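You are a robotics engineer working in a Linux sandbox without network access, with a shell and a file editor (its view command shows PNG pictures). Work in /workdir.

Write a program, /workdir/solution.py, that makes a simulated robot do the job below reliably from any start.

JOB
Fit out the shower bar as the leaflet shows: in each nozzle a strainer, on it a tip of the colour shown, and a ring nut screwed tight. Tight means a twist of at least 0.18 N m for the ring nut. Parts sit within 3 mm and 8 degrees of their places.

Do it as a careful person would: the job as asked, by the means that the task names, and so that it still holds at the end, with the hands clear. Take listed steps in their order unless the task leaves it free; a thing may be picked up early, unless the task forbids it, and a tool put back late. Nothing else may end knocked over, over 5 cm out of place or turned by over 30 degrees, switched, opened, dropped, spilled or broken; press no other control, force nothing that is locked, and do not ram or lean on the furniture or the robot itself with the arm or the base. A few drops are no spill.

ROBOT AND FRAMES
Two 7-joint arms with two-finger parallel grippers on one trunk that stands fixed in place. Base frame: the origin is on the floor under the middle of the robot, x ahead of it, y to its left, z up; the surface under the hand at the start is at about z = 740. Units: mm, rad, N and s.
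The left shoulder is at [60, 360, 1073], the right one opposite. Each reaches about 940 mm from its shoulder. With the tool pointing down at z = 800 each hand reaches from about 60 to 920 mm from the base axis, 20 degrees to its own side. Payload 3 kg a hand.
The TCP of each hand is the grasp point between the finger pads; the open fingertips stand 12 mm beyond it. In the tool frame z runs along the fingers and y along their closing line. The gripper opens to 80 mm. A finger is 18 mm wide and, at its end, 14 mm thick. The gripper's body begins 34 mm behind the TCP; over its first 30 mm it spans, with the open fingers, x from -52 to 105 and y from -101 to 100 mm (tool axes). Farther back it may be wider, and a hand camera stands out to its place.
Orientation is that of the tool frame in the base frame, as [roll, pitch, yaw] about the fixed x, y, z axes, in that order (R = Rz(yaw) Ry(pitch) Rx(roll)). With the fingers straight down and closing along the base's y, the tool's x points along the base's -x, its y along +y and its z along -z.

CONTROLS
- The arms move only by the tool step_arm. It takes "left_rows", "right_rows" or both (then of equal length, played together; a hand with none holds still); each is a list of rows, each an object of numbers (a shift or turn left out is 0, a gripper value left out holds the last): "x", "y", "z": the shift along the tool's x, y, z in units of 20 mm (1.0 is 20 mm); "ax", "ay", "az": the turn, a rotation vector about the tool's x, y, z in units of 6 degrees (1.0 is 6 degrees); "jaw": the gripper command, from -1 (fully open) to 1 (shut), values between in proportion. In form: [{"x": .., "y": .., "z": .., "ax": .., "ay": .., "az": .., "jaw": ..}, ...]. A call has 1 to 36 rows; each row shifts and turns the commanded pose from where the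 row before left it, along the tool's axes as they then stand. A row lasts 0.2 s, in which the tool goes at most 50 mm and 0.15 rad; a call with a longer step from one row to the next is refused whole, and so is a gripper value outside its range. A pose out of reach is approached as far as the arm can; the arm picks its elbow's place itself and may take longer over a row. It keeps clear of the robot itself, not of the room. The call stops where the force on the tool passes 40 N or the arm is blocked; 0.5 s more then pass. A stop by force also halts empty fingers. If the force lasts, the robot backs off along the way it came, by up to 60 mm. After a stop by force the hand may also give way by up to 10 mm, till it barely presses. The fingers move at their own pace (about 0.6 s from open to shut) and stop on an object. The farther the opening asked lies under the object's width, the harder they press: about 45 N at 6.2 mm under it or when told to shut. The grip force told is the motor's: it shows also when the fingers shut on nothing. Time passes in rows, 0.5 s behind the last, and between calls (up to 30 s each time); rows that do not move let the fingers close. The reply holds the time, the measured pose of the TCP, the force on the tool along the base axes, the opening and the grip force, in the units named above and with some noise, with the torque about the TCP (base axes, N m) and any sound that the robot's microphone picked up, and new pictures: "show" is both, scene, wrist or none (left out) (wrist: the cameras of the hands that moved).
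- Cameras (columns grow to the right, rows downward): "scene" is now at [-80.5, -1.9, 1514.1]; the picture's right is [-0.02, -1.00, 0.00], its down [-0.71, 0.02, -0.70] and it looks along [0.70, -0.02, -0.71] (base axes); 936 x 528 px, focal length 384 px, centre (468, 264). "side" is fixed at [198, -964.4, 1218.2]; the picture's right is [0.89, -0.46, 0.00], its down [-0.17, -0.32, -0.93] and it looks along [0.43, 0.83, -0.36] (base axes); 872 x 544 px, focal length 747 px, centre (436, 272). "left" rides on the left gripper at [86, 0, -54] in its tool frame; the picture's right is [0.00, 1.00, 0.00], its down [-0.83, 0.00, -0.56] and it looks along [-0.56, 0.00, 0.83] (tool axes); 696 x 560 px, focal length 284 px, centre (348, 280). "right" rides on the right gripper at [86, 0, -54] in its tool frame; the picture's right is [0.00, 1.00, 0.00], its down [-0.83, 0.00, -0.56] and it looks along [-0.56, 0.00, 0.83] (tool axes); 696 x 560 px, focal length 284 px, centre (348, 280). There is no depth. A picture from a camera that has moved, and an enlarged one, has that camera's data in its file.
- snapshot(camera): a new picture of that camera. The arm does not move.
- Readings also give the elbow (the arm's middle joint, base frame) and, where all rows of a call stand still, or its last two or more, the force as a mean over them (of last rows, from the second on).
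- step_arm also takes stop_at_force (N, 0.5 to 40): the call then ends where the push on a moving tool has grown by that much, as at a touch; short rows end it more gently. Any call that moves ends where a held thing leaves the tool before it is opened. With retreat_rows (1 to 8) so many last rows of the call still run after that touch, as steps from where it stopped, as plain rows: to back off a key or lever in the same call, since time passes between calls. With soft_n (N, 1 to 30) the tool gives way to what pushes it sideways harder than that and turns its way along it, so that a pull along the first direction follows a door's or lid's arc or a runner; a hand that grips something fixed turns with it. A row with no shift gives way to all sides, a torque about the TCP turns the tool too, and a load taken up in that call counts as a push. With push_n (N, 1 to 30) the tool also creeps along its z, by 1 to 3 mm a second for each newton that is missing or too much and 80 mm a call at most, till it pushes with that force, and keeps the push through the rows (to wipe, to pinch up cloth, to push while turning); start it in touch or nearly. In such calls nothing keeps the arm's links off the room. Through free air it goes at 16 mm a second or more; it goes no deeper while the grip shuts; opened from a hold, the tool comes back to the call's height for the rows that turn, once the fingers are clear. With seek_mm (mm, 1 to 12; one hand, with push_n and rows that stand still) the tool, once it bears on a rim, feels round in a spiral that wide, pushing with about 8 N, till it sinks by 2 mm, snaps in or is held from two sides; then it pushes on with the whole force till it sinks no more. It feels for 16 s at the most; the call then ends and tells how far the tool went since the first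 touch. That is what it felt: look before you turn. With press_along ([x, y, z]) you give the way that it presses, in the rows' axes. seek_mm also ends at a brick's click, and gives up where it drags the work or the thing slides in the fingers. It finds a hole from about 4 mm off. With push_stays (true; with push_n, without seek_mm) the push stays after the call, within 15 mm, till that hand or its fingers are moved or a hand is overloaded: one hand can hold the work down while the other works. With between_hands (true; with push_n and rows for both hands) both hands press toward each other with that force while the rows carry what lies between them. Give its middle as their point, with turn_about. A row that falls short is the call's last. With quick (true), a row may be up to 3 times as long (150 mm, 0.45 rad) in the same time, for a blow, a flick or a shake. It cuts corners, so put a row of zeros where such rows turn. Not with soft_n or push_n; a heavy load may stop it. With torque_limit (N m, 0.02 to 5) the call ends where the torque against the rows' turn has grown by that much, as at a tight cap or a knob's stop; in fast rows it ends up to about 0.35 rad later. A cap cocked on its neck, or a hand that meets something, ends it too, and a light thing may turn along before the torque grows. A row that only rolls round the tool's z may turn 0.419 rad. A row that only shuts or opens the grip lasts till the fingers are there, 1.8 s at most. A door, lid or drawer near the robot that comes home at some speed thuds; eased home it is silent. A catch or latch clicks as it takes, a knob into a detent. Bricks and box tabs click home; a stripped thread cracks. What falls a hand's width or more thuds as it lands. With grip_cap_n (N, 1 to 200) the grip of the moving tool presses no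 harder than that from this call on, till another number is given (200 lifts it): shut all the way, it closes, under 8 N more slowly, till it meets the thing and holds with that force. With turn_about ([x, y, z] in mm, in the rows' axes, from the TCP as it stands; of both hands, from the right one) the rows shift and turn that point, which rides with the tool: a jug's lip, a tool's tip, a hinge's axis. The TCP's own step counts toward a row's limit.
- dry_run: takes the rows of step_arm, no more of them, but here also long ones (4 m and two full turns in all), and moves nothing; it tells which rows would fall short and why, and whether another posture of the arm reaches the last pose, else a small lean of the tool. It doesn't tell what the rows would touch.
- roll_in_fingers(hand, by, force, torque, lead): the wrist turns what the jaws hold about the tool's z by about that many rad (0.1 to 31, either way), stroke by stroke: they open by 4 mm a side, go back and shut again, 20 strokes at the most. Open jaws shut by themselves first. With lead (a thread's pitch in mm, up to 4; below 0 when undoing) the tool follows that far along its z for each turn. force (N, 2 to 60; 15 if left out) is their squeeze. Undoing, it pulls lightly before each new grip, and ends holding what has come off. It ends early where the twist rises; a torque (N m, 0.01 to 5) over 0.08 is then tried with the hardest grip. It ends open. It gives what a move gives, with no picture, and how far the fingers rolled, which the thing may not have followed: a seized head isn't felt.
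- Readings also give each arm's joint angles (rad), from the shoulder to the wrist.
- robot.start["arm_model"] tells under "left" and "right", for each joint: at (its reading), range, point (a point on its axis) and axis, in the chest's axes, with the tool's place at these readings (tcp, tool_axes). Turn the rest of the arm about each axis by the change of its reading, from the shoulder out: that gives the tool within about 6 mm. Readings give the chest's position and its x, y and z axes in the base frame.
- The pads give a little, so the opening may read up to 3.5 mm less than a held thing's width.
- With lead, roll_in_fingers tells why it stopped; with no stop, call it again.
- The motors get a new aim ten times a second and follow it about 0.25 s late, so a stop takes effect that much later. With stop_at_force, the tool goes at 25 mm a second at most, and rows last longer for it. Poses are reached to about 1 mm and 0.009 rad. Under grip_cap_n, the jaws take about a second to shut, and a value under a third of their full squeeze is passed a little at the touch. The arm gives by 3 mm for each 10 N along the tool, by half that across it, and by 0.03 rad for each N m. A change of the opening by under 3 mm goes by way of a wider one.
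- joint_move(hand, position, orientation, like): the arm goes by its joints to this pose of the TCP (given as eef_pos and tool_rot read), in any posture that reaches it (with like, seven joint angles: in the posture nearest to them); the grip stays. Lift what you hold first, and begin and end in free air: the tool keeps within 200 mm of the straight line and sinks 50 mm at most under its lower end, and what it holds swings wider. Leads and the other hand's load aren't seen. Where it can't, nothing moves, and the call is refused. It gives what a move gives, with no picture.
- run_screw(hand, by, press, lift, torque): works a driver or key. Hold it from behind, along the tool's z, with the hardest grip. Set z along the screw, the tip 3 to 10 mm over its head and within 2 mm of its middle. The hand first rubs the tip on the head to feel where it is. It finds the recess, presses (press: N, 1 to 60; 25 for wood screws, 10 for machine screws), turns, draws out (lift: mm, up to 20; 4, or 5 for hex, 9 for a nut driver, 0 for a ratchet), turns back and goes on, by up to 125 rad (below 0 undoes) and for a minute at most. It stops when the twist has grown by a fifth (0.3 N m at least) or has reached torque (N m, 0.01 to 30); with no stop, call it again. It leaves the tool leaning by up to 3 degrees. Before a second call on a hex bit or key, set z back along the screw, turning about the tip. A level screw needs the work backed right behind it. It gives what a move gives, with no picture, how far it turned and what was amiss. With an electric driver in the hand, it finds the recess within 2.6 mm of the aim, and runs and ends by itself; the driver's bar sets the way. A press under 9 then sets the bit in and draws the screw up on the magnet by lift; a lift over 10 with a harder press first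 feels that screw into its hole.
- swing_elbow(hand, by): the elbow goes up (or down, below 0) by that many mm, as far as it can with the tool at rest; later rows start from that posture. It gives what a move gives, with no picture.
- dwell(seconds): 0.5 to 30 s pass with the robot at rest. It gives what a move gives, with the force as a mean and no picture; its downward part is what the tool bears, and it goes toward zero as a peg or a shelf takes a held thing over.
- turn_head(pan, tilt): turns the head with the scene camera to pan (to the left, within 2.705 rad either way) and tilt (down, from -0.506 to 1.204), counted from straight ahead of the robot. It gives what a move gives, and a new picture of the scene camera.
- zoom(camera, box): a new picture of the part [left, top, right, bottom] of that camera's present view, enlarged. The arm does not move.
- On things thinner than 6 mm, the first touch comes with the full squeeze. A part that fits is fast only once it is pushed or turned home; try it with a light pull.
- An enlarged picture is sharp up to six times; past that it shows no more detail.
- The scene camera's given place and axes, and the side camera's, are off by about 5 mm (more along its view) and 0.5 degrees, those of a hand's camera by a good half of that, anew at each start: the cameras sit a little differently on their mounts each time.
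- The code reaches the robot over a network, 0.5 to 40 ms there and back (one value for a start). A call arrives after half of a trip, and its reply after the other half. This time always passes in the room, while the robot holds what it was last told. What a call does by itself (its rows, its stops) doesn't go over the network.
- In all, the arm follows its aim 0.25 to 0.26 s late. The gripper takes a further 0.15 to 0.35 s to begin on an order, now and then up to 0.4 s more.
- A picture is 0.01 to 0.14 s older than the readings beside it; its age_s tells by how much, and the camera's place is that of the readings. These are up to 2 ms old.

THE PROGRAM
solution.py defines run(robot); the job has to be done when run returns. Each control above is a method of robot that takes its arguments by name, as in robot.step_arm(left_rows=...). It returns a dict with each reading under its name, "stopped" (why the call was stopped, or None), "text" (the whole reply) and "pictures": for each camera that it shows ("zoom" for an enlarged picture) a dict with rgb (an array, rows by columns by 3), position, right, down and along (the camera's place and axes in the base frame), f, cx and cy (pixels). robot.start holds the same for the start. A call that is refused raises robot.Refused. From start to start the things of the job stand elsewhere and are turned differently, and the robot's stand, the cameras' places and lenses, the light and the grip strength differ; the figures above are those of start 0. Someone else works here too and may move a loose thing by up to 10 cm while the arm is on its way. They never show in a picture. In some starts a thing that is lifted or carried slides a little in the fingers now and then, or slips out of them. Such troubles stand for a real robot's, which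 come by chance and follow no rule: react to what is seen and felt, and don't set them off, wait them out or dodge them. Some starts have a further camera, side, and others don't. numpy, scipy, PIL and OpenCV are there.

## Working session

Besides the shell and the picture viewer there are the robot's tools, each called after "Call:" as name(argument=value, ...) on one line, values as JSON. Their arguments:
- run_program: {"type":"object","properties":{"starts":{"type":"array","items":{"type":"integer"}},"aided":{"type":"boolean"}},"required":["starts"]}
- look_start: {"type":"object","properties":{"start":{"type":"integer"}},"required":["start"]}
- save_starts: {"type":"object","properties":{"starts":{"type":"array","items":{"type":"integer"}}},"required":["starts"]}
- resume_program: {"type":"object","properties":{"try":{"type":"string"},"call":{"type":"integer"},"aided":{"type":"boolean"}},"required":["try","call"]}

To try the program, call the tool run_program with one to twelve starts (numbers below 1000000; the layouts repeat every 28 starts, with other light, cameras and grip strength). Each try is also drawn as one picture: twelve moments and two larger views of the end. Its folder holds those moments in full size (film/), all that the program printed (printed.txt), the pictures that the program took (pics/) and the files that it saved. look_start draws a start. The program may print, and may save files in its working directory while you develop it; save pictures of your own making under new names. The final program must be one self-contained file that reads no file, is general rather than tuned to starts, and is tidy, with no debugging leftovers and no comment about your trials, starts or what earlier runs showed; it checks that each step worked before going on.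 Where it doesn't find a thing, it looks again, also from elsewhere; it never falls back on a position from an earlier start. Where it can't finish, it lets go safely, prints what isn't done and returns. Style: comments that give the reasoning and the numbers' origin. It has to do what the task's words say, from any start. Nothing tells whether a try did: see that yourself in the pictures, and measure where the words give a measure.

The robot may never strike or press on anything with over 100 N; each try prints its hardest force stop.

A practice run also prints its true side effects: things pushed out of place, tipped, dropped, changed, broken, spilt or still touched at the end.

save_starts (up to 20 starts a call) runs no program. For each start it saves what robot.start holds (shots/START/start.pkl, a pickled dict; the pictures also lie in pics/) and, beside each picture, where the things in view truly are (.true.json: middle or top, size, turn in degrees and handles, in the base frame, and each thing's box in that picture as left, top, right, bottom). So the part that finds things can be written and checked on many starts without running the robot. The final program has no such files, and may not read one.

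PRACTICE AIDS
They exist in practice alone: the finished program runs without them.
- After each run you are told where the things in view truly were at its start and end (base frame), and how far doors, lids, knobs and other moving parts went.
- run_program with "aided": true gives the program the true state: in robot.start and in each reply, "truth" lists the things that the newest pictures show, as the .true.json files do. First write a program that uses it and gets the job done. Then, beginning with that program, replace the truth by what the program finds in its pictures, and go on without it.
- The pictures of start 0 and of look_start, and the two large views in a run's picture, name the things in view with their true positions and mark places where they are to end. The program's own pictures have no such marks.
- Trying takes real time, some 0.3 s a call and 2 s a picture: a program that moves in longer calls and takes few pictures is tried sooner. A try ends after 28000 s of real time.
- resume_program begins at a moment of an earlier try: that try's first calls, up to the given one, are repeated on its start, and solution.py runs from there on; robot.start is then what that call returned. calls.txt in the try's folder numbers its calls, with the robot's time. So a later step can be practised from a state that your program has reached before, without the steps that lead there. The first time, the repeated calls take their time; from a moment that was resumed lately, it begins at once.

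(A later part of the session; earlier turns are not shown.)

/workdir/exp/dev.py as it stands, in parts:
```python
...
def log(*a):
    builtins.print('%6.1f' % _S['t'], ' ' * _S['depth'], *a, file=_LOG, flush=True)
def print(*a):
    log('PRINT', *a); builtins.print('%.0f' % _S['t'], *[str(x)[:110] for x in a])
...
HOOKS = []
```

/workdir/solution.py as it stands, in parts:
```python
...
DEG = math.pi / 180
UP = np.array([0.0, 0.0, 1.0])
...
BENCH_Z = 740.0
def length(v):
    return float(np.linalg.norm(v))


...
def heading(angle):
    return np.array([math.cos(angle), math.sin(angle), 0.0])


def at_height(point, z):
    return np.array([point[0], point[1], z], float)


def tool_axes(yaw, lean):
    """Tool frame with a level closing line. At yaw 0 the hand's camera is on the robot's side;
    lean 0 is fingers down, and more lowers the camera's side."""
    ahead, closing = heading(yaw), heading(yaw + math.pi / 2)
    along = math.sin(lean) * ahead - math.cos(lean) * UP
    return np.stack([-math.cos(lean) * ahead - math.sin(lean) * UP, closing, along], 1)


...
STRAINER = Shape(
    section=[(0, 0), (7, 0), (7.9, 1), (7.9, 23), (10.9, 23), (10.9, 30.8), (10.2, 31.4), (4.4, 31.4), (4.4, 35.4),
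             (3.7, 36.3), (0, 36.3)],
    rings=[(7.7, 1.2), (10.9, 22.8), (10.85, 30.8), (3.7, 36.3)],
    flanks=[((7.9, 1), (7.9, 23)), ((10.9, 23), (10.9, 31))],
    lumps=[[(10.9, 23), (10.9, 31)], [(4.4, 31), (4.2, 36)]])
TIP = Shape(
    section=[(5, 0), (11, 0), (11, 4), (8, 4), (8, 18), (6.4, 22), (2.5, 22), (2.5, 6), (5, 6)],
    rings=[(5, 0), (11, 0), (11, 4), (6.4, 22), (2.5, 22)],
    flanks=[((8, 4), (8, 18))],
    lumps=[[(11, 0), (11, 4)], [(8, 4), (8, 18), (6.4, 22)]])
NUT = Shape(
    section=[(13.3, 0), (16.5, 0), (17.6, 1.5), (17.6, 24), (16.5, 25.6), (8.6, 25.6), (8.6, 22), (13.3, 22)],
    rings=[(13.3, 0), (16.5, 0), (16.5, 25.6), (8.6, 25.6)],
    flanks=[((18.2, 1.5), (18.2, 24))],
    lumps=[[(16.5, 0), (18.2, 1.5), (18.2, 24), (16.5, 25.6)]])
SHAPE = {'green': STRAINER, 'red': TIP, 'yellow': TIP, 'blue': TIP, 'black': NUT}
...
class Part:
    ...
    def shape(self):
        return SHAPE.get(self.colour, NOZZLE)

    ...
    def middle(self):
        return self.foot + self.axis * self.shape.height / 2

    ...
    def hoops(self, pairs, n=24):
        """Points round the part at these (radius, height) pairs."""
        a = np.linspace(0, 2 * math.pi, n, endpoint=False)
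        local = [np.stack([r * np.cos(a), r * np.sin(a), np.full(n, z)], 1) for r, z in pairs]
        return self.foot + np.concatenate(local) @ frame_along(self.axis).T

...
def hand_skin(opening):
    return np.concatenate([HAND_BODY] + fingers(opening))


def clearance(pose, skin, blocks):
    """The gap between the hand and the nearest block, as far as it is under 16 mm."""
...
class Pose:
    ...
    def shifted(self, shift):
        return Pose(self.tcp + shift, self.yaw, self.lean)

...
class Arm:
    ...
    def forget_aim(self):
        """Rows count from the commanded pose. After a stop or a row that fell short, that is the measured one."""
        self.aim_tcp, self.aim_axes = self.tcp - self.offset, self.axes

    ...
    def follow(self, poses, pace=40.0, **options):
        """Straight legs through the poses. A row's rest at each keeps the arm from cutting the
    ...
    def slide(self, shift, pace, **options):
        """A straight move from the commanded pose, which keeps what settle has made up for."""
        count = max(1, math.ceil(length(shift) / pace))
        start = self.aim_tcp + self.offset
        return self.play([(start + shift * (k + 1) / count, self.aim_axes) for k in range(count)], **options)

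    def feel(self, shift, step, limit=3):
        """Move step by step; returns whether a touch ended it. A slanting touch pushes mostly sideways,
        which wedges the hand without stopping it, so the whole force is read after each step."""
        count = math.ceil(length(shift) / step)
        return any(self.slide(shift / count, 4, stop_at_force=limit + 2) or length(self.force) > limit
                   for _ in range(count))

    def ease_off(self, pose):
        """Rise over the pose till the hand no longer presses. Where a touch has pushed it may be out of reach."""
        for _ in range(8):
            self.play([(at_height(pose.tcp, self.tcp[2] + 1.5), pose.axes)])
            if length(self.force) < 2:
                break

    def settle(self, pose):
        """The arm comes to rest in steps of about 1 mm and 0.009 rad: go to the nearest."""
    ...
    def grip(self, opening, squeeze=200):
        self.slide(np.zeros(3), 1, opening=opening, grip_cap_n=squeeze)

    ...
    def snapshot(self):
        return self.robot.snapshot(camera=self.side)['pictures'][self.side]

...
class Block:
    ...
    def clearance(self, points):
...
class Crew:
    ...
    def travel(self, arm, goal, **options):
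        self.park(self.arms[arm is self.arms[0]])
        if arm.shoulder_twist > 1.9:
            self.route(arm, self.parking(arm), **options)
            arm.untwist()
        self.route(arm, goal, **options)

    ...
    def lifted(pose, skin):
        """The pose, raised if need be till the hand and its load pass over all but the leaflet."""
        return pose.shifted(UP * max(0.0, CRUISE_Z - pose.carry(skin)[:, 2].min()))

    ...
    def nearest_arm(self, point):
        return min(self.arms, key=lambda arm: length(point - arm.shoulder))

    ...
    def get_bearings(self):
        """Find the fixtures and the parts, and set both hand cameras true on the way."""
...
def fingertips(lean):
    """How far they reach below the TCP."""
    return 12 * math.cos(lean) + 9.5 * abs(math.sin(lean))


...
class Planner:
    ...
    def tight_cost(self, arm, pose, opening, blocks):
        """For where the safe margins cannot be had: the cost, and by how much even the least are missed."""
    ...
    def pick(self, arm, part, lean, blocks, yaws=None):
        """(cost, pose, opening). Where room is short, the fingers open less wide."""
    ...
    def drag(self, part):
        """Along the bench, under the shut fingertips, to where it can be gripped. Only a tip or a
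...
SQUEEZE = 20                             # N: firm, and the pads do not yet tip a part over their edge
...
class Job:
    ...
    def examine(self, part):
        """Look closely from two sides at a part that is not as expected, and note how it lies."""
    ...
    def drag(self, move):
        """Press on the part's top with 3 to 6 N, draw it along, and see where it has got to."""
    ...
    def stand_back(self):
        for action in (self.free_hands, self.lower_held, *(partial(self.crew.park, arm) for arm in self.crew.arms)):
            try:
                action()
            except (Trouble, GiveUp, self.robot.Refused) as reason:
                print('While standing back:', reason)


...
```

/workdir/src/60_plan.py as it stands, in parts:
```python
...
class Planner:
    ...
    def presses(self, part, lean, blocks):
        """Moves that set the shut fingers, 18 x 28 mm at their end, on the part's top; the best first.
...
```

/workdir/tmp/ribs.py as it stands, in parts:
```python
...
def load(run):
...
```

```bash
cd /workdir && cat tmp/t14_?.txt | grep -E "c(2[0-9]|[3-9][0-9]|[0-9]{3})\]" | cut -c1-220; echo; grep -h DRAG tmp/t14_?.txt | sed 's/.*:://' | grep -o " l-\?[0-9]* gap[^ ]* reach[^ ]* c" | awk '{print $1}' | sort | uniq -c | tr '\n' ' '; grep -h "DRAG.*DRAG" tmp/t14_?.txt | cut -c1-300
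```

```text
ok (820.0, -70.0) (970, 54, 0) 'red' 897.0 -106.0 rel 77.0 -36.0 R 875 :: r[[ 895.9 -106.   763.3] y1 l35 gap4.8 reach6.3 hold6.1 c22] 9s
ok (770.0, 30.0) (924, 18, -2) 'green' 862.0 -16.0 rel 92.0 -46.0 R 873 :: r[[863.2 -15.6 776.5] y199 l-31 gap3.8 reach6.9 hold6.7 c21] 4s
ok (820.0, -170.0) (954, -100, 4) 'green' 884.0 -56.0 rel 64.0 114.0 R 878 :: r[[884.  -56.  778.2] y3 l36 gap4.3 reach6.4 hold5.1 c24] 2s
ok (820.0, -170.0) (954, -100, 4) 'green' 859.0 47.0 rel 39.0 217.0 R 858 :: l[[860.8  47.6 778.7] y18 l32 gap1.2 reach5.4 hold3.5 c37] 5s
ok (820.0, -120.0) (886, -100, -3) 'green' 908.0 133.0 rel 88.0 253.0 R 878 :: l[[905.4 135.1 776.1] y-40 l40 gap2.7 reach8.4 hold5.2 c25] 2s
ok (820.0, -120.0) (924, -104, -7) 'green' 854.0 -98.0 rel 34.0 22.0 R 836 :: r[[858.2 -98.  779.9] y180 l-15 gap2.0 reach6.7 hold2.6 c30] 2s
ok (770.0, 30.0) (886, 82, 9) 'green' 795.0 -16.0 rel 25.0 -46.0 R 812 :: r[[799.7 -15.9 778.3] y1 l8 gap2.4 reach9.4 hold3.4 c22] 4s
ok (770.0, 30.0) (862, 104, 7) 'green' 806.0 2.0 rel 36.0 -28.0 R 827 :: l[[810.9   2.  775.8] y-0 l13 gap2.3 reach7.2 hold6.2 c21] 5s
ok (770.0, 30.0) (852, 108, 4) 'green' 909.0 -140.0 rel 139.0 -170.0 R 877 :: r[[ 904.7 -144.1  773. ] y44 l44 gap5.6 reach9.1 hold6.3 c20] 2s

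      2 l-10       4 l-14       4 l-18       6 l-21       4 l-24       2 l-28       6 l-32       2 l-35       4 l-4      10 l-7       5 l0       3 l10       4 l14       3 l18       3 l21       4 l24       2 l28       2 l32       2 l35       2 l38       3 l4       3 l7 
```

```bash
cd /workdir && python3 - <<'E'
import pickle
for s in (0,1,2): print(s,pickle.load(open(f'shots/{s}/start.pkl','rb'))['left_eef_pos'])
E
cat > exp/dragx.py <<'E'


def _dragx(job):
    robot, crew, bench, planner = job.robot, job.crew, job.bench, job.planner
    key = round(robot.start['left_eef_pos'][0])
    if key not in KEYS: return
    def truth(arm, part):
        r = robot.snapshot(camera=arm.side)
        name = {STRAINER: 'nozzle strainer', TIP: 'nozzle tip', NUT: 'ring nut'}[part.shape]
        x = min([t for t in r['truth'] if t['name'] == name], key=lambda t: length(t['centre'] - part.middle))
        return np.array(x['centre']), x['tilt']
    def run():
        crew.get_bearings()
        rng = np.random.default_rng(key)
        for colour in KEYS[key]:
            parts = [p for p in bench.loose if p.colour == colour and p.foot[0] > 600]
            part = max(parts, key=lambda p: min(b.clearance(p.middle[None]) for b in bench.blocks([p])))
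            job.examine(part)
            for lean, worst, far in ((14, 1, 120), (35, 0, 60), (-35, 0, 60), (-21, 1, 60), (28, 1, 60)):
                if part not in bench.loose or part.tilt > 0.1: print('lost it'); break
                blocks = bench.blocks([part]); body = part.hoops(part.shape.section)
                moves = [m for m in planner.presses(part, lean * DEG, blocks) if m.cost < abs(lean) / 10 + 5]
                top = at_height(part.middle, BENCH_Z + part.shape.height)
                def off(m): return ((top - m.pick.tcp) @ m.pick.axes)[0] * np.sign(lean)
                if worst: moves = [m for m in moves if off(m) > 12.5]
                found = None
                for m in moves[:5]:
                    for a in rng.permutation(24):
                        way = heading(a * 15 * DEG) * far
                        if (part.foot + way)[0] > 580 and all(min(b.clearance(body + s * way) for b in blocks) > 8 and planner.tight_cost(m.arm, m.pick.shifted(s * way), 0, blocks)[0] < m.cost + 2 for s in np.linspace(.1, 1, 10)):
                            found = m; m.drag = way; break
                    if found: break
                if not found: print('no way', lean); continue
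                before = part.middle
                try: job.drag(found)
                except Trouble as t: print(t)
                planner.failed.clear()
                after = truth(found.arm, part)
                print(colour, 'lean', lean, 'off %.1f' % off(found), 'yaw %.0f' % (found.pick.yaw / DEG), 'way', found.drag[:2].round(), 'moved', (after[0] - before).round(), 'tilt', after[1])
        job.stand_back()
    job.run = run
HOOKS.append(_dragx)
E
python3 - <<'E'
import pickle
k=[round(pickle.load(open(f'/workdir/shots/{s}/start.pkl','rb'))['left_eef_pos'][0]) for s in (0,1,2,23,24)]
print(k)
open('/workdir/exp/dragx.py','a').write("KEYS = {%d: ('red','black'), %d: ('black','yellow')}\n"%(k[0],k[1]))
E
cat src/*.py exp/dev.py exp/dragx.py > solution.py; awk 'length>120' src/*.py
```

```text
0 [528.1, 213.6, 1007.0]
1 [583.2, 149.1, 1031.1]
2 [611.3, 145.5, 1045.2]
[528, 583, 611, 613, 516]
```

Call:
run_program(starts=[0,1,23,24], aided=true)

```text
start 0: the program ran to its end; ended at 573 s after 551 calls; force stops 0; side effects: none; picture: runs/046_start0/film.png
truly, at the start (base frame, mm): nozzle strainer middle [534.0, 267.0, 758.0], turned 77.0 degrees; nozzle tip middle [669.0, -251.0, 751.0], turned 43.0 degrees; nozzle strainer middle [805.0, 192.0, 758.0], turned 105.0 degrees; nozzle tip middle [822.0, -215.0, 751.0], turned 76.0 degrees; nozzle strainer middle [721.0, 179.0, 758.0], turned 11.0 degrees; nozzle tip middle [561.0, -183.0, 751.0], turned 93.0 degrees; nozzle strainer middle [632.0, -23.0, 758.0], turned -17.0 degrees; nozzle tip middle [583.0, -389.0, 751.0], turned -26.0 degrees; nozzle strainer middle [555.0, -9.0, 758.0], turned -176.0 degrees; nozzle tip middle [612.0, -130.0, 751.0], turned 180.0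 degrees; ring nut middle [745.0, -536.0, 753.0], turned 43.0 degrees; ring nut middle [505.0, -113.0, 753.0], turned -178.0 degrees; ring nut middle [694.0, -93.0, 753.0], turned 174.0 degrees; ring nut middle [750.0, -319.0, 753.0], turned 160.0 degrees; ring nut middle [662.0, -372.0, 753.0], turned -31.0 degrees; strainer holder middle [660.0, 165.0, 747.0], turned -90.0 degrees
truly, at the end (base frame, mm): nozzle strainer middle [534.0, 267.0, 758.0], turned 77.0 degrees; nozzle tip middle [699.0, -141.0, 751.0], turned 43.0 degrees; nozzle strainer middle [805.0, 192.0, 758.0], turned 105.0 degrees; nozzle strainer middle [721.0, 179.0, 758.0], turned 11.0 degrees; nozzle tip middle [561.0, -183.0, 751.0], turned 93.0 degrees; nozzle strainer middle [632.0, -23.0, 758.0], turned -17.0 degrees; nozzle tip middle [583.0, -389.0, 751.0], turned -26.0 degrees; nozzle strainer middle [555.0, -9.0, 758.0], turned -176.0 degrees; nozzle tip middle [631.0, -74.0, 751.0], turned 180.0 degrees; ring nut middle [780.0, -543.0, 753.0], turned 43.0 degrees; ring nut middle [505.0, -113.0, 753.0], turned -178.0 degrees; ring nut middle [694.0, -93.0, 753.0], turned 174.0 degrees; ring nut middle [750.0, -319.0, 753.0], turned 160.0 degrees; ring nut middle [662.0, -372.0, 753.0], turned -31.0 degrees; strainer holder middle [660.0, 165.0, 747.0], turned -90.0 degrees
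125 red lean 14 off 13.3 yaw 15 way [ 31. 116.] moved [ 33. 109.   0.] tilt 0
198 red lean 35 off 9.2 yaw 15 way [-16. -58.] moved [-1. -1.  0.] tilt 0
259 red lean -35 off 9.2 yaw -150 way [-58.  16.] moved [-91.  11.  -0.] tilt 0
302 red lean -21 off 13.0 yaw 30 way [16. 58.] moved [18. 55. -0.] tilt 0
358 red lean 28 off 12.6 yaw -0 way [ 30. -52.] moved [ 68. -68.   1.] tilt 0
397 black lean 14 off 13.3 yaw -15 way [ 85. -85.] moved [ 2. -1.  0.] tilt 0
441 black lean 35 off 9.2 yaw 30 way [ 16. -58.] moved [ 14. -57.   0.] tilt 0
486 black lean -35 off 9.2 yaw -90 way [-52.  30.] moved [-48.  28.   0.] tilt 0
527 black lean -21 off 13.0 yaw -15 way [42. 42.] moved [37. 34.  0.] tilt 0
568 black lean 28 off 12.6 yaw 15 way [ 52. -30.] moved [ 26. -14.   0.] tilt 0

start 1: the program ran to its end; ended at 433 s after 401 calls; force stops 0; side effects: none; picture: runs/046_start1/film.png
truly, at the start (base frame, mm): nozzle strainer middle [718.0, 113.0, 758.0], turned -118.0 degrees; nozzle tip middle [628.0, -276.0, 751.0], turned -133.0 degrees; nozzle strainer middle [607.0, -137.0, 758.0], turned 107.0 degrees; nozzle tip middle [559.0, -74.0, 751.0], turned -8.0 degrees; nozzle strainer middle [646.0, -69.0, 758.0], turned -49.0 degrees; nozzle tip middle [681.0, -159.0, 751.0], turned 88.0 degrees; nozzle strainer middle [787.0, 129.0, 758.0], turned 69.0 degrees; nozzle tip middle [645.0, -576.0, 751.0], turned -178.0 degrees; nozzle strainer middle [706.0, -25.0, 758.0], turned 113.0 degrees; nozzle tip middle [716.0, -393.0, 751.0], turned 121.0 degrees; ring nut middle [601.0, -476.0, 753.0], turned 9.0 degrees; ring nut middle [692.0, -258.0, 753.0], turned 96.0 degrees; ring nut middle [664.0, -470.0, 753.0], turned 56.0 degrees; ring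 nut middle [508.0, -376.0, 753.0], turned 30.0 degrees; ring nut middle [801.0, -388.0, 753.0], turned 165.0 degrees; strainer holder middle [660.0, 115.0, 747.0], turned -90.0 degrees
truly, at the end (base frame, mm): nozzle strainer middle [718.0, 113.0, 758.0], turned -118.0 degrees; nozzle tip middle [628.0, -276.0, 751.0], turned -133.0 degrees; nozzle strainer middle [607.0, -137.0, 758.0], turned 107.0 degrees; nozzle tip middle [559.0, -74.0, 751.0], turned -8.0 degrees; nozzle strainer middle [646.0, -69.0, 758.0], turned -49.0 degrees; nozzle tip middle [681.0, -159.0, 751.0], turned 88.0 degrees; nozzle strainer middle [787.0, 129.0, 758.0], turned 69.0 degrees; nozzle tip middle [663.0, -644.0, 751.0], turned 179.0 degrees; nozzle strainer middle [706.0, -25.0, 758.0], turned 113.0 degrees; nozzle tip middle [716.0, -393.0, 751.0], turned 121.0 degrees; ring nut middle [601.0, -476.0, 753.0], turned 9.0 degrees; ring nut middle [620.0, -213.0, 753.0], turned 96.0 degrees; ring nut middle [664.0, -470.0, 753.0], turned 56.0 degrees; ring nut middle [508.0, -376.0, 753.0], turned 30.0 degrees; ring nut middle [801.0, -388.0, 753.0], turned 165.0 degrees; strainer holder middle [660.0, 115.0, 747.0], turned -90.0 degrees
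108 black lean 14 off 13.3 yaw 15 way [ 31. 116.] moved [ 5. 14.  1.] tilt 0
164 black lean 35 off 9.2 yaw -30 way [-42.  42.] moved [-39.  38.   0.] tilt 0
205 black lean -35 off 9.2 yaw 15 way [-60.   0.] moved [-52.  -1.   0.] tilt 0
237 black lean -21 off 13.0 yaw 15 way [ 58. -16.] moved [13. -5.  1.] tilt 0
274 black lean 28 off 12.6 yaw 75 way [ 42. -42.] moved [ 4. -4.  0.] tilt 0
326 yellow lean 14 off 13.3 yaw -15 way [ -31. -116.] moved [ 20. -64.   0.] tilt 0
384 yellow lean 35 off 9.2 yaw 30 way [ -0. -60.] moved [ 0. -5.  0.] tilt 0
428 yellow lean -35 off 9.2 yaw 0 way [-52. -30.] moved [-2. -1.  0.] tilt 0
428 lost it

start 23: the program ran to its end; ended at 1398 s after 1010 calls; force stops 0; side effects: none; picture: runs/046_start23/film.png
truly, at the start (base frame, mm): nozzle strainer middle [570.0, 164.0, 758.0], turned 85.0 degrees; nozzle tip middle [803.0, 1.0, 751.0], turned -143.0 degrees; nozzle strainer middle [682.0, 8.0, 758.0], turned -116.0 degrees; nozzle tip middle [841.0, 251.0, 751.0], turned 94.0 degrees; nozzle strainer middle [742.0, -18.0, 758.0], turned -91.0 degrees; nozzle tip middle [585.0, 15.0, 751.0], turned 9.0 degrees; nozzle strainer middle [584.0, 239.0, 758.0], turned -31.0 degrees; nozzle tip middle [678.0, -76.0, 751.0], turned -161.0 degrees; nozzle strainer middle [812.0, -164.0, 758.0], turned -109.0 degrees; nozzle tip middle [697.0, -203.0, 751.0], turned -131.0 degrees; ring nut middle [635.0, -190.0, 753.0], turned -141.0 degrees; ring nut middle [621.0, -381.0, 753.0], turned -120.0 degrees; ring nut middle [552.0, -98.0, 753.0], turned 177.0 degrees; ring nut middle [696.0, -428.0, 753.0], turned -139.0 degrees; ring nut middle [666.0, -270.0, 753.0], turned -73.0 degrees; strainer holder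 middle [660.0, 165.0, 747.0], turned -90.0 degrees
truly, at the end (base frame, mm): nozzle strainer middle [770.0, 0.0, 804.0], turned 67.0 degrees; nozzle tip middle [770.0, 70.0, 828.0], turned -160.0 degrees; nozzle strainer middle [769.0, -140.0, 804.0], turned -132.0 degrees; nozzle tip middle [770.0, 0.0, 828.0], turned 74.0 degrees; nozzle strainer middle [770.0, -70.0, 804.0], turned -123.0 degrees; nozzle tip middle [770.0, -70.0, 828.0], turned -12.0 degrees; nozzle strainer middle [769.0, 70.0, 804.0], turned -38.0 degrees; nozzle tip middle [769.0, -139.0, 828.0], turned 166.0 degrees; nozzle strainer middle [770.0, -210.0, 804.0], turned -96.0 degrees; nozzle tip middle [769.0, -210.0, 828.0], turned -120.0 degrees; ring nut middle [770.0, 0.0, 812.0], turned -146.0 degrees; ring nut middle [770.0, -140.0, 812.0], turned -125.0 degrees; ring nut middle [770.0, 70.0, 812.0], turned -170.0 degrees; ring nut middle [770.0, -210.0, 812.0], turned -142.0 degrees; ring nut middle [770.0, -70.0, 812.0], turned -80.0 degrees; strainer holder middle [660.0, 165.0, 747.0], turned -90.0 degrees
1398 The shower bar is fitted out.

start 24: the program ran to its end; ended at 1258 s after 855 calls; force stops 0; side effects: none; picture: runs/046_start24/film.png
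truly, at the start (base frame, mm): nozzle strainer middle [733.0, 134.0, 758.0], turned 125.0 degrees; nozzle tip middle [522.0, 37.0, 751.0], turned 5.0 degrees; nozzle strainer middle [567.0, 57.0, 758.0], turned 118.0 degrees; nozzle tip middle [602.0, 376.0, 751.0], turned 102.0 degrees; nozzle strainer middle [563.0, 131.0, 758.0], turned 48.0 degrees; nozzle tip middle [607.0, 211.0, 751.0], turned -106.0 degrees; nozzle strainer middle [632.0, 83.0, 758.0], turned 55.0 degrees; nozzle tip middle [905.0, -187.0, 751.0], turned 56.0 degrees; nozzle strainer middle [738.0, 287.0, 758.0], turned 62.0 degrees; nozzle tip middle [836.0, -37.0, 751.0], turned 164.0 degrees; ring nut middle [829.0, 59.0, 753.0], turned 49.0 degrees; ring nut middle [718.0, 8.0, 753.0], turned -148.0 degrees; ring nut middle [652.0, -216.0, 753.0], turned 30.0 degrees; ring nut middle [719.0, -243.0, 753.0], turned -167.0 degrees; ring nut middle [606.0, -83.0, 753.0], turned -173.0 degrees; strainer holder middle [660.0, 265.0, 747.0], turned -90.0 degrees
truly, at the end (base frame, mm): nozzle strainer middle [769.0, 101.0, 804.0], turned 108.0 degrees; nozzle tip middle [771.0, -110.0, 828.0], turned -29.0 degrees; nozzle strainer middle [771.0, -110.0, 804.0], turned 85.0 degrees; nozzle tip middle [769.0, 101.0, 828.0], turned 84.0 degrees; nozzle strainer middle [771.0, 31.0, 804.0], turned 45.0 degrees; nozzle tip middle [771.0, 30.0, 828.0], turned -124.0 degrees; nozzle strainer middle [770.0, -39.0, 804.0], turned 34.0 degrees; nozzle tip middle [770.0, -39.0, 828.0], turned -21.0 degrees; nozzle strainer middle [770.0, 170.0, 804.0], turned 45.0 degrees; nozzle tip middle [770.0, 170.0, 828.0], turned 172.0 degrees; ring nut middle [770.0, 100.0, 812.0], turned 43.0 degrees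; ring nut middle [770.0, 170.0, 812.0], turned 9.0 degrees; ring nut middle [770.0, -40.0, 812.0], turned 52.0 degrees; ring nut middle [770.0, -110.0, 812.0], turned -127.0 degrees; ring nut middle [770.0, 30.0, 812.0], turned -178.0 degrees; strainer holder middle [660.0, 265.0, 747.0], turned -90.0 degrees
847 the ring nut is no longer in the fingers as it was
1258 The shower bar is fitted out.
```

```bash
cd /workdir && sed -n 100,104p runs/046_start1/calls.txt | cut -c1-250; grep -n -A9 " drag Move" runs/046_start23/log.txt | cut -c1-200 | head -30; grep -E "PRINT|examine [a-z]+ \[|put_down|drag" runs/046_start24/log.txt | grep -v "#" | cut -c1-160 | head -30
```

```text
100 100.2 s step_arm
101 103.2 s step_arm
102 103.2 s zoom
103 106.5 s step_arm
104 108.0 s step_arm
63: 161.7  drag Move(8.1 right red [804.8   0.1 739.3] t0.1 pick [815.   -9.9 775.9] y-0 l14 op 0 put None noz None drag [ 15.47 -57.97   0.  ])
64- 175.3   play 12 {} [815.5 -10.8 866.5] y-0 l14 err [ 0.5 -0.9  0.7] w 0.0 g 20.7 F [ 0.8 -0.4  0.3] M [ 0.01 -0.01 -0.01] 
65- 175.3   route r [815.   -9.9 865.8] y-0 l14 err [ 0.5 -0.9  0.7] q [ 0.5  1.1 -0.1  0.9 -0.1  0.9  0.5] elb 2 wall 834
66- 176.0   play 1 {'grip_cap_n': 20} [815.4 -10.6 866.5] y-0 l14 err [ 0.4 -0.7  0.7] w 0.0 g 20.4 F [-1.2  1.1 -0.1] M [ 0.    0.02 -0.02] 
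67- 189.7   examine red [804.8   0.1 739.3] t0.1
68- 194.8    route r [ 530. -480.  980.] y0 l0 err [ 0.2 -1.6  0.9] q [-0.  -0.1 -0.2  2.4 -0.   0.8 -0.2] elb -7 wall 1000
69- 200.3    route l [750.8  26.2 870.3] y-71 l-7 err [-2.3  2.7 -0.5] q [ 0.3  1.   0.3  1.  -0.4  1.2 -0.6] elb 27 wall 375
70- 204.4    route l [750.8  26.2 870.3] y19 l-7 err [-0.6 -0.3  0.2] q [ 0.4  1.   0.1  1.  -0.   1.2  0.8] elb 11 wall 378
71- 204.4    #16 examine red [802.    0.4 738.5] t0.6 d [-2.81  0.3  -0.77] s 0.24 truth [-2.   0.7  1.5] t0
72- 211.3    route l [777.8  13.1 860.3] y-126 l-7 err [-0.3  0.1 -0.7] q [ 0.3  1.1  0.3  0.8 -0.5  1.2 -1.6] elb 27 wall 383
--
94: 216.0  drag Move(12.5 left red [801.7   0.9 740.2] t0.5 pick [811.8   1.  775.9] y-0 l14 op 0 put None noz None drag [ 31.17 115.88   0.  ])
95- 232.7   play 7 {} [811.4   1.5 865.8] y-0 l14 err [-0.4  0.5  0. ] w 0.0 g 19.6 F [-0.4  0.2  0.6] M [ 0.03 -0.02  0.  ] 
96- 232.7   route l [811.8   1.  865.8] y-0 l14 err [-0.4  0.5  0. ] q [ 0.4  1.1  0.1  0.9 -0.2  0.9  0.6] elb 11 wall 393
97- 233.4   play 1 {'grip_cap_n': 20} [811.4   1.4 865.9] y-0 l14 err [-0.4  0.4  0.1] w 0.0 g 19.3 F [-0.1  0.4  0.2] M [0.03 0.   0.02] 
98- 275.7   examine red [830.6 114.  740.2] t0.5
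99- 280.9    route l [787.8 127.8 866.2] y-63 l-7 err [-0.2 -0.2 -0.4] q [ 0.2  1.   0.3  1.  -0.3  1.2 -0.6] elb 27 wall 335
100- 285.0    route l [787.8 127.8 866.2] y27 l-7 err [ 0.1 -0.3  0.1] q [ 0.2  1.   0.1  1.  -0.   1.2  0.8] elb 14 wall 334
101- 285.0    #36 examine red [825.2 115.9 737.4] t4.3 d [-5.46  1.89 -2.75] s 0.06 truth [-21.  -90.9   2.6] t0
102- 292.3    route l [816.3 118.6 856.2] y-118 l-7 err [-0.3  0.1 -0.1] q [ 0.2  1.1  0.3  0.9 -0.5  1.2 -1.5] elb 30 wall 336
103- 297.5    route l [787.8 127.8 866.2] y-18 l-7 err [-0.  -0.5 -0.9] q [ 0.2  1.1  0.2  0.9 -0.1  1.3  0. ] elb 11 wall 343
--
129: 306.5  drag Move(6.1 left red [806.2  25.6 739.9] t0.0 pick [815.4  35.6 775.5] y-180 l-10 op 0 put None noz None drag [ 31.17 115.88   0.  ])
130- 313.6   play 9 {} [730.6  62.8 864.6] y-24 l-8 err [-0.   0.2 -0.8] w 9.8 g 0.1 F [-0.4 -0.5 -0.4] M [0.   0.01 0.01] 
131- 315.8   play 8 {} [745.7  60.4 865.7] y-83 l-9 err [0.3 0.5 0.3] w 0.0 g 20.2 F [ 0.4 -0.1 -0.4] M [0.03 0.04 0.01] 
132- 317.9   play 8 {} [760.   57.2 866. ] y-143 l-10 err [-0.2  0.1  0.6] w 0.0 g 20.6 F [0.3 0.  1.1] M [-0.01  0.   -0.02] 
133- 319.8   play 7 {} [793.7  47.  865.9] y-180 l-10 err [1.3 1.5 0.5] w 0.0 g 20.4 F [-0.1 -0.2 -0.4] M [ 0.01  0.02 -0.01] 
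134- 321.0   play 3 {} [815.5  36.5 864.3] y-180 l-10 err [ 0.1  0.9 -1.1] w 0.0 g 19.9 F [ 0.1 -0.1 -0.1] M [0.01 0.   0.  ] 
135- 321.0   route l [815.4  35.6 865.4] y-180 l-10 err [ 0.1  0.9 -1.1] q [ 0.1  1.2  0.6  0.9 -0.7  1.  -2.5] elb 47 wall 346
136- 321.7   play 1 {'grip_cap_n': 20} [815.6  36.6 864.4] y-180 l-10 err [ 0.2  1.  -1. ] w 0.0 g 20.5 F [0.9 0.  1. ] M [ 0.01 -0.01  0.  ] 
  57.5  examine red [835.6 -38.3 740. ] t0.0
  72.0  examine yellow [ 902.5 -188.2  740. ] t0.0
  83.3  examine black [835.   57.8 740. ] t0.0
  97.4  drag Move(3.8 right red [836.3 -38.  739.7] t0.4 pick [838.  -38.1 776.3] y-0 l18 op 0 put None noz None drag [  7.72 -28.99   0.  ])
 136.7   examine red [843.  -66.6 739.7] t0.4
 144.2  fetch Move(13.9 right yellow [ 905.1 -187.7  739.3] t1.3 pick [ 904.  -188.1  759.7] y196 l-27 op 30 put None noz None drag None)
 168.2  put_down
 185.2  fetch Move(10.7 left black [829.2  57.5 740.4] t0.6 pick [829.   57.6 762.4] y-0 l14 op 49 put None noz None drag None)
 208.5  put_down
 223.4  drag Move(5.7 right red [838.5 -51.9 739.8] t0.3 pick [848.2 -59.7 776.3] y195 l-18 op 0 put None noz None drag [ -0.04 -30.     0.  ])
 258.4   examine red [839.7 -80.5 739.8] t0.3
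 273.2  fetch Move(10.8 right red [839.3 -81.3 740. ] t0.1 pick [839.3 -81.3 760. ] y-0 l14 op 36 put None noz None drag None)
 289.2  put_down
 304.1  fetch Move(0.8 right green [566.9  57.4 740. ] t0.0 pick [566.9  57.4 773. ] y45 l0 op 36 put [ 769.7 -110.8  824.5] y15 l0 noz 0 drag None)
 331.8  fetch Move(0.8 right green [631.3  81.9 740. ] t0.0 pick [631.3  81.9 773. ] y45 l0 op 36 put [769.8 -40.8 824.5] y30 l0 noz 1 drag None)
 361.4  fetch Move(0.8 left green [737.6 285.5 740. ] t0.0 pick [737.6 285.5 773. ] y-15 l0 op 36 put [770.1 169.2 824.5] y-15 l0 noz 4 drag None)
 393.8  fetch Move(0.8 left green [562.3 129.2 740. ] t0.0 pick [562.3 129.2 773. ] y-30 l0 op 36 put [769.9  29.2 824.5] y-30 l0 noz 2 drag None)
 418.7  fetch Move(1.8 left green [732.5 133.  740. ] t0.0 pick [732.5 133.  773. ] y-0 l0 op 36 put [770.   99.2 824.5] y-15 l0 noz 3 drag None)
 445.9  fetch Move(0.8 left red [430.8 120.2 740. ] t0.0 pick [430.8 120.2 760. ] y-30 l0 op 36 put [770.1 169.2 837.7] y-15 l0 noz 4 drag None)
 472.7  fetch Move(0.8 right red [520.7  34.4 740. ] t0.0 pick [520.7  34.4 760. ] y45 l0 op 36 put [ 769.7 -110.8  837.7] y15 l0 noz 0 drag None)
 504.2  fetch Move(0.8 right yellow [ 490.6 -179.8  740. ] t0.0 pick [ 490.6 -179.8  760. ] y30 l0 op 36 put [769.8 -40.8 837.7] y30 l0 noz 1 drag None)
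 528.0  fetch Move(0.8 left yellow [601.7 373.5 740. ] t0.0 pick [601.7 373.5 760. ] y-0 l0 op 36 put [770.   99.2 837.7] y-15 l0 noz 3 drag None)
 555.9  fetch Move(0.8 left blue [605.7 211.1 740. ] t0.0 pick [605.7 211.1 760. ] y-15 l0 op 36 put [769.9  29.2 837.7] y-30 l0 noz 2 drag None)
 578.1  fetch Move(0.8 left black [606.9 -86.7 740. ] t0.0 pick [606.9 -86.7 762. ] y-45 l0 op 49 put [769.9  29.2 825.8] y-30 l0 noz 2 drag None)
 698.5  fetch Move(0.8 left black [429.9 -57.8 740. ] t0.0 pick [429.9 -57.8 762. ] y-45 l0 op 49 put [770.   99.2 825.8] y-30 l0 noz 3 drag None)
 824.5  fetch Move(0.9 right black [ 652.  -218.8  740. ] t0.0 pick [ 652.  -218.8  762. ] y-15 l0 op 49 put [769.8 -40.8 825.8] y30 l0 noz 1 drag None)
 846.6  PRINT the ring nut is no longer in the fingers as it was
 848.8   put_down
 857.6  fetch Move(0.8 right black [609.9 -90.3 740. ] t0.0 pick [609.9 -90.3 762. ] y30 l0 op 49 put [769.8 -40.8 825.8] y30 l0 noz 1 drag None)
 980.8  fetch Move(1.1 right black [ 720.1 -245.5  740. ] t0.0 pick [ 720.1 -245.5  762. ] y-45 l0 op 49 put [ 769.7 -110.8  825.8] y15 l0 noz 0 drag None)
```

```bash
cd /workdir && sed -n '/    def presses/,/    def strokes/p' src/60_plan.py; sed -n '/    def drag/,/    def reach/p' src/70_job.py; tail -3 exp/dragx.py
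```

```text
    def presses(self, part, lean, blocks):
        """Moves that set the shut fingers, 18 x 28 mm at their end, on the part's top; the best first.
        Leant, they bear on it with their lower edge, which has to be within 5 mm of its middle."""
        top, moves = at_height(part.middle, BENCH_Z + part.shape.height), []
        middle = 9 * np.sign(lean) * np.array([1, 0, 0])
        offsets = list(product((0, -3.5, 2.5, 4.5) if lean else (0, -6.5, 6.5), (0, -10, 10), [0]))
        for arm in self.crew.arms:
            for (rank, yaw), offset in product(enumerate(self.all_yaws(arm, top)), offsets):
                tcp = top - tool_axes(yaw, lean) @ (middle + math.copysign(1, lean) * np.array(offset) + 12 * UP)
                pose = Pose(at_height(tcp, top[2] + fingertips(lean)), yaw, lean)
                if self.crew.spare_room(arm, pose) > LEAST_REACH:
                    cost, missed = self.tight_cost(arm, pose, 0, blocks)
                    moves += [] if missed else [Move(cost + 0.04 * rank + 0.3 * length(offset), arm, part, pose, 0)]
        return sorted(moves, key=lambda move: move.cost)

    def drag(self, part):
        """Along the bench, under the fingertips, to where it can be gripped. Only a tip or a nut
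        that stands can be moved so: a strainer would topple, and a lying part rear up and jam."""
        best = Move(math.inf, None, part, None, 0)
        if part.shape is STRAINER or math.sin(part.tilt) > 0.1 or abs(part.lowest - BENCH_Z) > 3:
            return best
        blocks, body = self.bench.blocks([part]), part.hoops(part.shape.section)

        def room(shift):
            return np.array([block.clearance(body + shift) for block in blocks])

        @cache
        def frees(way):
            """The part may not come any closer to what it is close to already."""
            return (all((room(s * np.array(way)) > least).all() for s in shares)
                    and self.can_pick(part.moved(np.array(way)), blocks, LEANS[:11]))

        def is_clear(move, way):
            costs = (self.tight_cost(move.arm, move.pick.shifted(s * way), 0, blocks) for s in shares[::-1])
            return all(cost < move.cost + 3 and not missed for cost, missed in costs)

        least, shares = np.minimum(room(0), 2) - 0.3, np.linspace(0.1, 1, 10)
        ways = [heading(self.bench.bar.angle + a * DEG) * far for a in range(0, 360, 15) for far in (30, 60, 90, 120)]
        ways.sort(key=lambda way: 0.3 * length(way) - room(way).min())
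        for lean in sorted(np.arange(-14, 15) * 3.5 * DEG, key=abs):
            for move in self.presses(part, lean, blocks)[:6] if abs(lean) / (10 * DEG) + 6 < best.cost else ():
                for way in ways if move.cost < best.cost else ():
                    if is_clear(move, way) and frees(tuple(way)):
                        best, move.drag = move, way
                        break
        return best

    def into_the_open(self, part):
        """The least risky move that frees the part, or takes a neighbour out of its way."""
        near = [part] + [p for p in self.bench.loose if 0 < length(p.middle - part.middle) < 60]
        moves = (plan(p) for plan in (self.relay, self.drag, partial(self.relay, anyhow=True)) for p in near)
        return next((move for move in moves if move.arm), None)

    def strokes(self, index):
    def drag(self, move):
        """Press on the part's top with 3 to 6 N, draw it along, and see where it has got to."""
        arm, part = move.arm, move.part
        if part.doubt <= 1:
            self.last_at, part.doubt = part.foot, 5.0
            self.reach(arm, self.crew.lifted(move.pick, hand_skin(80)), move.pick, opening=0)
            arm.grip(0, SQUEEZE)
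            self.planner.failed.append((arm, move.pick))
            self.reach(arm, move.pick.shifted(20 * UP), move.pick, straight=True)
            arm.settle(move.pick.shifted(20 * UP))
            pose = move.pick
            if not arm.feel(-16 * UP, 4) and arm.feel(-8 * UP, 1):
                arm.feel(move.drag, 3, limit=12)
                pose = arm.pose
                part.foot = part.foot + (pose.tcp - move.pick.tcp) * LEVEL
            arm.ease_off(pose)
            arm.slide(30 * UP, 5)
        self.examine(part)

    def reach(self, arm, pose, plan, straight=False, **options):
    job.run = run
HOOKS.append(_dragx)
KEYS = {528: ('red','black'), 583: ('black','yellow')}
```

```bash
cd /workdir && cat > exp/dragx.py <<'E'


def _dragx(job):
    robot, crew, bench, planner = job.robot, job.crew, job.bench, job.planner
    key = round(robot.start['left_eef_pos'][0])
    def truth(arm, part):
        r = robot.snapshot(camera=arm.side)
        name = {STRAINER: 'nozzle strainer', TIP: 'nozzle tip', NUT: 'ring nut'}[part.shape]
        x = min([t for t in r['truth'] if t['name'] == name], key=lambda t: length(t['centre'] - part.middle))
        return np.array(x['centre'], float), x['tilt']
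    def run():
        crew.get_bearings()
        colour, mode = KEYS[key]
        parts = [p for p in bench.loose if p.shape is SHAPE[colour] and 590 < p.foot[0] < 760]
        def free(p):
            return min(b.clearance(p.middle[None] + [0, y, 0]) for b in bench.blocks([p]) for y in (-60, -30, 0, 30, 60))
        part = max(parts, key=free); sign = 1
        for lean, off, oy in ((0, 0, 0), (0, 6.5, 10), (7, 9, 0), (7, 13.5, 0), (14, 9, 0), (14, 13.5, 0), (14, 11.5, 10), (-14, 11.5, 0), (21, 9, 0), (28, 9, 0)):
            job.examine(part)
            if part not in bench.loose or part.tilt > 0.1: print('lost it'); break
            arm = crew.nearest_arm(part.foot); top = at_height(part.middle, BENCH_Z + part.shape.height); lean *= DEG
            tcp = top - tool_axes(0, lean) @ [math.copysign(off, lean), oy, 12]
            pose = Pose(at_height(tcp, top[2] + fingertips(lean)), 0, lean)
            way = np.array([10., 60, 0]) * sign; sign = -sign
            crew.travel(arm, crew.lifted(pose, hand_skin(80)), opening=0); arm.grip(0, SQUEEZE)
            arm.follow([pose.shifted(20 * UP)], 25); arm.settle(pose.shifted(20 * UP))
            p0 = truth(arm, part)[0]
            if arm.feel(-16 * UP, 4) or not arm.feel(-8 * UP, 1): print('no touch'); arm.slide(30 * UP, 5); continue
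            t0, out = arm.tcp, ['z%.1f F%s' % (arm.tcp[2] - pose.tcp[2], arm.force.round(1))]
            for k in range(4):
                if mode == 'feel':
                    fz = []
                    for _ in range(5):
                        arm.slide(way / 20, 4, stop_at_force=14); fz.append(arm.force[2])
                else:
                    arm.forget_aim()
                    arm.slide(way / 4, 3, push_n=mode, press_along=(-UP @ arm.aim_axes).round(4).tolist()); fz = [arm.force[2]]
                    if k == 0: log(arm.reply['text'][:600])
                part.foot = at_height(p0 + arm.tcp - t0, BENCH_Z)
                p, tilt = truth(arm, part)
                out.append('| lag%s t%d z%.1f Fz %s Fxy %s' % ((p - p0 - (arm.tcp - t0))[:2].round().astype(int), tilt, arm.tcp[2] - pose.tcp[2], np.round(fz).astype(int), arm.force[:2].round(1)))
            arm.forget_aim(); arm.ease_off(arm.pose); arm.slide(30 * UP, 5)
            part.foot = at_height(truth(arm, part)[0], BENCH_Z); part.doubt = 5
            log('DRAGX', colour, mode, 'lean %.0f' % (lean / DEG), off, oy, *out)
        job.stand_back()
    job.run = run
HOOKS.append(_dragx)
E
python3 - <<'E'
import pickle
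k=[round(pickle.load(open(f'/workdir/shots/{s}/start.pkl','rb'))['left_eef_pos'][0]) for s in (0,1,2,4)]
print(k)
open('/workdir/exp/dragx.py','a').write("KEYS = {%d: ('red','feel'), %d: ('red',4), %d: ('black',5), %d: ('red',7)}\n"%tuple(k))
E
cat src/*.py exp/dev.py exp/dragx.py > solution.py
```

```text
[528, 583, 611, 652]
```

Call:
run_program(starts=[0,1,2,4], aided=true)

```text
start 0: the program ran to its end; ended at 126 s after 109 calls; force stops 0; side effects: none; picture: runs/047_start0/film.png
truly, at the start (base frame, mm): nozzle strainer middle [534.0, 267.0, 758.0], turned 77.0 degrees; nozzle tip middle [669.0, -251.0, 751.0], turned 43.0 degrees; nozzle strainer middle [805.0, 192.0, 758.0], turned 105.0 degrees; nozzle tip middle [822.0, -215.0, 751.0], turned 76.0 degrees; nozzle strainer middle [721.0, 179.0, 758.0], turned 11.0 degrees; nozzle tip middle [561.0, -183.0, 751.0], turned 93.0 degrees; nozzle strainer middle [632.0, -23.0, 758.0], turned -17.0 degrees; nozzle tip middle [583.0, -389.0, 751.0], turned -26.0 degrees; nozzle strainer middle [555.0, -9.0, 758.0], turned -176.0 degrees; nozzle tip middle [612.0, -130.0, 751.0], turned 180.0 degrees; ring nut middle [745.0, -536.0, 753.0], turned 43.0 degrees; ring nut middle [505.0, -113.0, 753.0], turned -178.0 degrees; ring nut middle [694.0, -93.0, 753.0], turned 174.0 degrees; ring nut middle [750.0, -319.0, 753.0], turned 160.0 degrees; ring nut middle [662.0, -372.0, 753.0], turned -31.0 degrees; strainer holder middle [660.0, 165.0, 747.0], turned -90.0 degrees
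truly, at the end (base frame, mm): nozzle strainer middle [534.0, 267.0, 758.0], turned 77.0 degrees; nozzle tip middle [682.0, -186.0, 751.0], turned 48.0 degrees; nozzle strainer middle [805.0, 192.0, 758.0], turned 105.0 degrees; nozzle tip middle [822.0, -215.0, 751.0], turned 76.0 degrees; nozzle strainer middle [721.0, 179.0, 758.0], turned 11.0 degrees; nozzle tip middle [561.0, -183.0, 751.0], turned 93.0 degrees; nozzle strainer middle [632.0, -23.0, 758.0], turned -17.0 degrees; nozzle tip middle [583.0, -389.0, 751.0], turned -26.0 degrees; nozzle strainer middle [555.0, -9.0, 758.0], turned -176.0 degrees; nozzle tip middle [612.0, -130.0, 751.0], turned 180.0 degrees; ring nut middle [745.0, -536.0, 753.0], turned 43.0 degrees; ring nut middle [505.0, -113.0, 753.0], turned -178.0 degrees; ring nut middle [694.0, -93.0, 753.0], turned 174.0 degrees; ring nut middle [750.0, -319.0, 753.0], turned 160.0 degrees; ring nut middle [662.0, -372.0, 753.0], turned -31.0 degrees; strainer holder middle [660.0, 165.0, 747.0], turned -90.0 degrees
89 no touch
120 lost it

start 1: the program ran to its end; ended at 401 s after 390 calls; force stops 0; side effects: none; picture: runs/047_start1/film.png
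truly, at the start (base frame, mm): nozzle strainer middle [718.0, 113.0, 758.0], turned -118.0 degrees; nozzle tip middle [628.0, -276.0, 751.0], turned -133.0 degrees; nozzle strainer middle [607.0, -137.0, 758.0], turned 107.0 degrees; nozzle tip middle [559.0, -74.0, 751.0], turned -8.0 degrees; nozzle strainer middle [646.0, -69.0, 758.0], turned -49.0 degrees; nozzle tip middle [681.0, -159.0, 751.0], turned 88.0 degrees; nozzle strainer middle [787.0, 129.0, 758.0], turned 69.0 degrees; nozzle tip middle [645.0, -576.0, 751.0], turned -178.0 degrees; nozzle strainer middle [706.0, -25.0, 758.0], turned 113.0 degrees; nozzle tip middle [716.0, -393.0, 751.0], turned 121.0 degrees; ring nut middle [601.0, -476.0, 753.0], turned 9.0 degrees; ring nut middle [692.0, -258.0, 753.0], turned 96.0 degrees; ring nut middle [664.0, -470.0, 753.0], turned 56.0 degrees; ring nut middle [508.0, -376.0, 753.0], turned 30.0 degrees; ring nut middle [801.0, -388.0, 753.0], turned 165.0 degrees; strainer holder middle [660.0, 115.0, 747.0], turned -90.0 degrees
truly, at the end (base frame, mm): nozzle strainer middle [718.0, 113.0, 758.0], turned -118.0 degrees; nozzle tip middle [635.0, -212.0, 751.0], turned -134.0 degrees; nozzle strainer middle [607.0, -137.0, 758.0], turned 107.0 degrees; nozzle tip middle [559.0, -74.0, 751.0], turned -8.0 degrees; nozzle strainer middle [646.0, -69.0, 758.0], turned -49.0 degrees; nozzle tip middle [681.0, -159.0, 751.0], turned 88.0 degrees; nozzle strainer middle [787.0, 129.0, 758.0], turned 69.0 degrees; nozzle tip middle [645.0, -576.0, 751.0], turned -178.0 degrees; nozzle strainer middle [706.0, -25.0, 758.0], turned 113.0 degrees; nozzle tip middle [716.0, -393.0, 751.0], turned 121.0 degrees; ring nut middle [601.0, -476.0, 753.0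], turned 9.0 degrees; ring nut middle [692.0, -258.0, 753.0], turned 96.0 degrees; ring nut middle [664.0, -470.0, 753.0], turned 56.0 degrees; ring nut middle [508.0, -376.0, 753.0], turned 30.0 degrees; ring nut middle [801.0, -388.0, 753.0], turned 165.0 degrees; strainer holder middle [660.0, 115.0, 747.0], turned -90.0 degrees
189 no touch

start 2: the program ran to its end; ended at 398 s after 384 calls; force stops 0; side effects: none; picture: runs/047_start2/film.png
truly, at the start (base frame, mm): nozzle strainer middle [776.0, 202.0, 758.0], turned -45.0 degrees; nozzle tip middle [540.0, 180.0, 751.0], turned -32.0 degrees; nozzle strainer middle [722.0, 168.0, 758.0], turned 45.0 degrees; nozzle tip middle [565.0, -136.0, 751.0], turned 68.0 degrees; nozzle strainer middle [623.0, 321.0, 758.0], turned 172.0 degrees; nozzle tip middle [663.0, -349.0, 751.0], turned -44.0 degrees; nozzle strainer middle [680.0, -163.0, 758.0], turned -14.0 degrees; nozzle tip middle [617.0, -67.0, 751.0], turned -114.0 degrees; nozzle strainer middle [628.0, 29.0, 758.0], turned -176.0 degrees; nozzle tip middle [747.0, -147.0, 751.0], turned 2.0 degrees; ring nut middle [714.0, -45.0, 753.0], turned 93.0 degrees; ring nut middle [776.0, -345.0, 753.0], turned 164.0 degrees; ring nut middle [577.0, -6.0, 753.0], turned 12.0 degrees; ring nut middle [715.0, -434.0, 753.0], turned 161.0 degrees; ring nut middle [612.0, -209.0, 753.0], turned -108.0 degrees; strainer holder middle [660.0, 165.0, 747.0], turned -90.0 degrees
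truly, at the end (base frame, mm): nozzle strainer middle [776.0, 202.0, 758.0], turned -45.0 degrees; nozzle tip middle [540.0, 180.0, 751.0], turned -32.0 degrees; nozzle strainer middle [722.0, 168.0, 758.0], turned 45.0 degrees; nozzle tip middle [565.0, -136.0, 751.0], turned 68.0 degrees; nozzle strainer middle [623.0, 321.0, 758.0], turned 172.0 degrees; nozzle tip middle [663.0, -349.0, 751.0], turned -44.0 degrees; nozzle strainer middle [680.0, -163.0, 758.0], turned -14.0 degrees; nozzle tip middle [617.0, -67.0, 751.0], turned -114.0 degrees; nozzle strainer middle [628.0, 29.0, 758.0], turned -176.0 degrees; nozzle tip middle [747.0, -147.0, 751.0], turned 2.0 degrees; ring nut middle [714.0, -45.0, 753.0], turned 93.0 degrees; ring nut middle [778.0, -440.0, 753.0], turned 164.0 degrees; ring nut middle [577.0, -6.0, 753.0], turned 12.0 degrees; ring nut middle [739.0, -453.0, 753.0], turned 157.0 degrees; ring nut middle [612.0, -209.0, 753.0], turned -108.0 degrees; strainer holder middle [660.0, 165.0, 747.0], turned -90.0 degrees

start 4: the program ran to its end; ended at 489 s after 514 calls; force stops 0; side effects: none; picture: runs/047_start4/film.png
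truly, at the start (base frame, mm): nozzle strainer middle [600.0, 239.0, 758.0], turned -69.0 degrees; nozzle tip middle [542.0, -426.0, 751.0], turned 33.0 degrees; nozzle strainer middle [676.0, -16.0, 758.0], turned 2.0 degrees; nozzle tip middle [756.0, 277.0, 751.0], turned 151.0 degrees; nozzle strainer middle [806.0, 171.0, 758.0], turned 169.0 degrees; nozzle tip middle [546.0, -24.0, 751.0], turned 140.0 degrees; nozzle strainer middle [556.0, 244.0, 758.0], turned -169.0 degrees; nozzle tip middle [736.0, -35.0, 751.0], turned -139.0 degrees; nozzle strainer middle [736.0, -188.0, 758.0], turned 45.0 degrees; nozzle tip middle [520.0, -176.0, 751.0], turned -38.0 degrees; ring nut middle [605.0, 10.0, 753.0], turned 122.0 degrees; ring nut middle [643.0, -281.0, 753.0], turned 36.0 degrees; ring nut middle [947.0, -316.0, 753.0], turned -109.0 degrees; ring nut middle [655.0, -514.0, 753.0], turned 24.0 degrees; ring nut middle [546.0, -248.0, 753.0], turned 180.0 degrees; strainer holder middle [660.0, 165.0, 747.0], turned -90.0 degrees
truly, at the end (base frame, mm): nozzle strainer middle [600.0, 239.0, 758.0], turned -69.0 degrees; nozzle tip middle [542.0, -426.0, 751.0], turned 33.0 degrees; nozzle strainer middle [676.0, -16.0, 758.0], turned 2.0 degrees; nozzle tip middle [752.0, 281.0, 751.0], turned 151.0 degrees; nozzle strainer middle [806.0, 171.0, 758.0], turned 169.0 degrees; nozzle tip middle [546.0, -24.0, 751.0], turned 140.0 degrees; nozzle strainer middle [556.0, 244.0, 758.0], turned -169.0 degrees; nozzle tip middle [736.0, -35.0, 751.0], turned -139.0 degrees; nozzle strainer middle [736.0, -188.0, 758.0], turned 45.0 degrees; nozzle tip middle [520.0, -176.0, 751.0], turned -38.0 degrees; ring nut middle [605.0, 10.0, 753.0], turned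 122.0 degrees; ring nut middle [643.0, -281.0, 753.0], turned 36.0 degrees; ring nut middle [947.0, -316.0, 753.0], turned -109.0 degrees; ring nut middle [655.0, -514.0, 753.0], turned 24.0 degrees; ring nut middle [546.0, -248.0, 753.0], turned 180.0 degrees; strainer holder middle [660.0, 165.0, 747.0], turned -90.0 degrees
```

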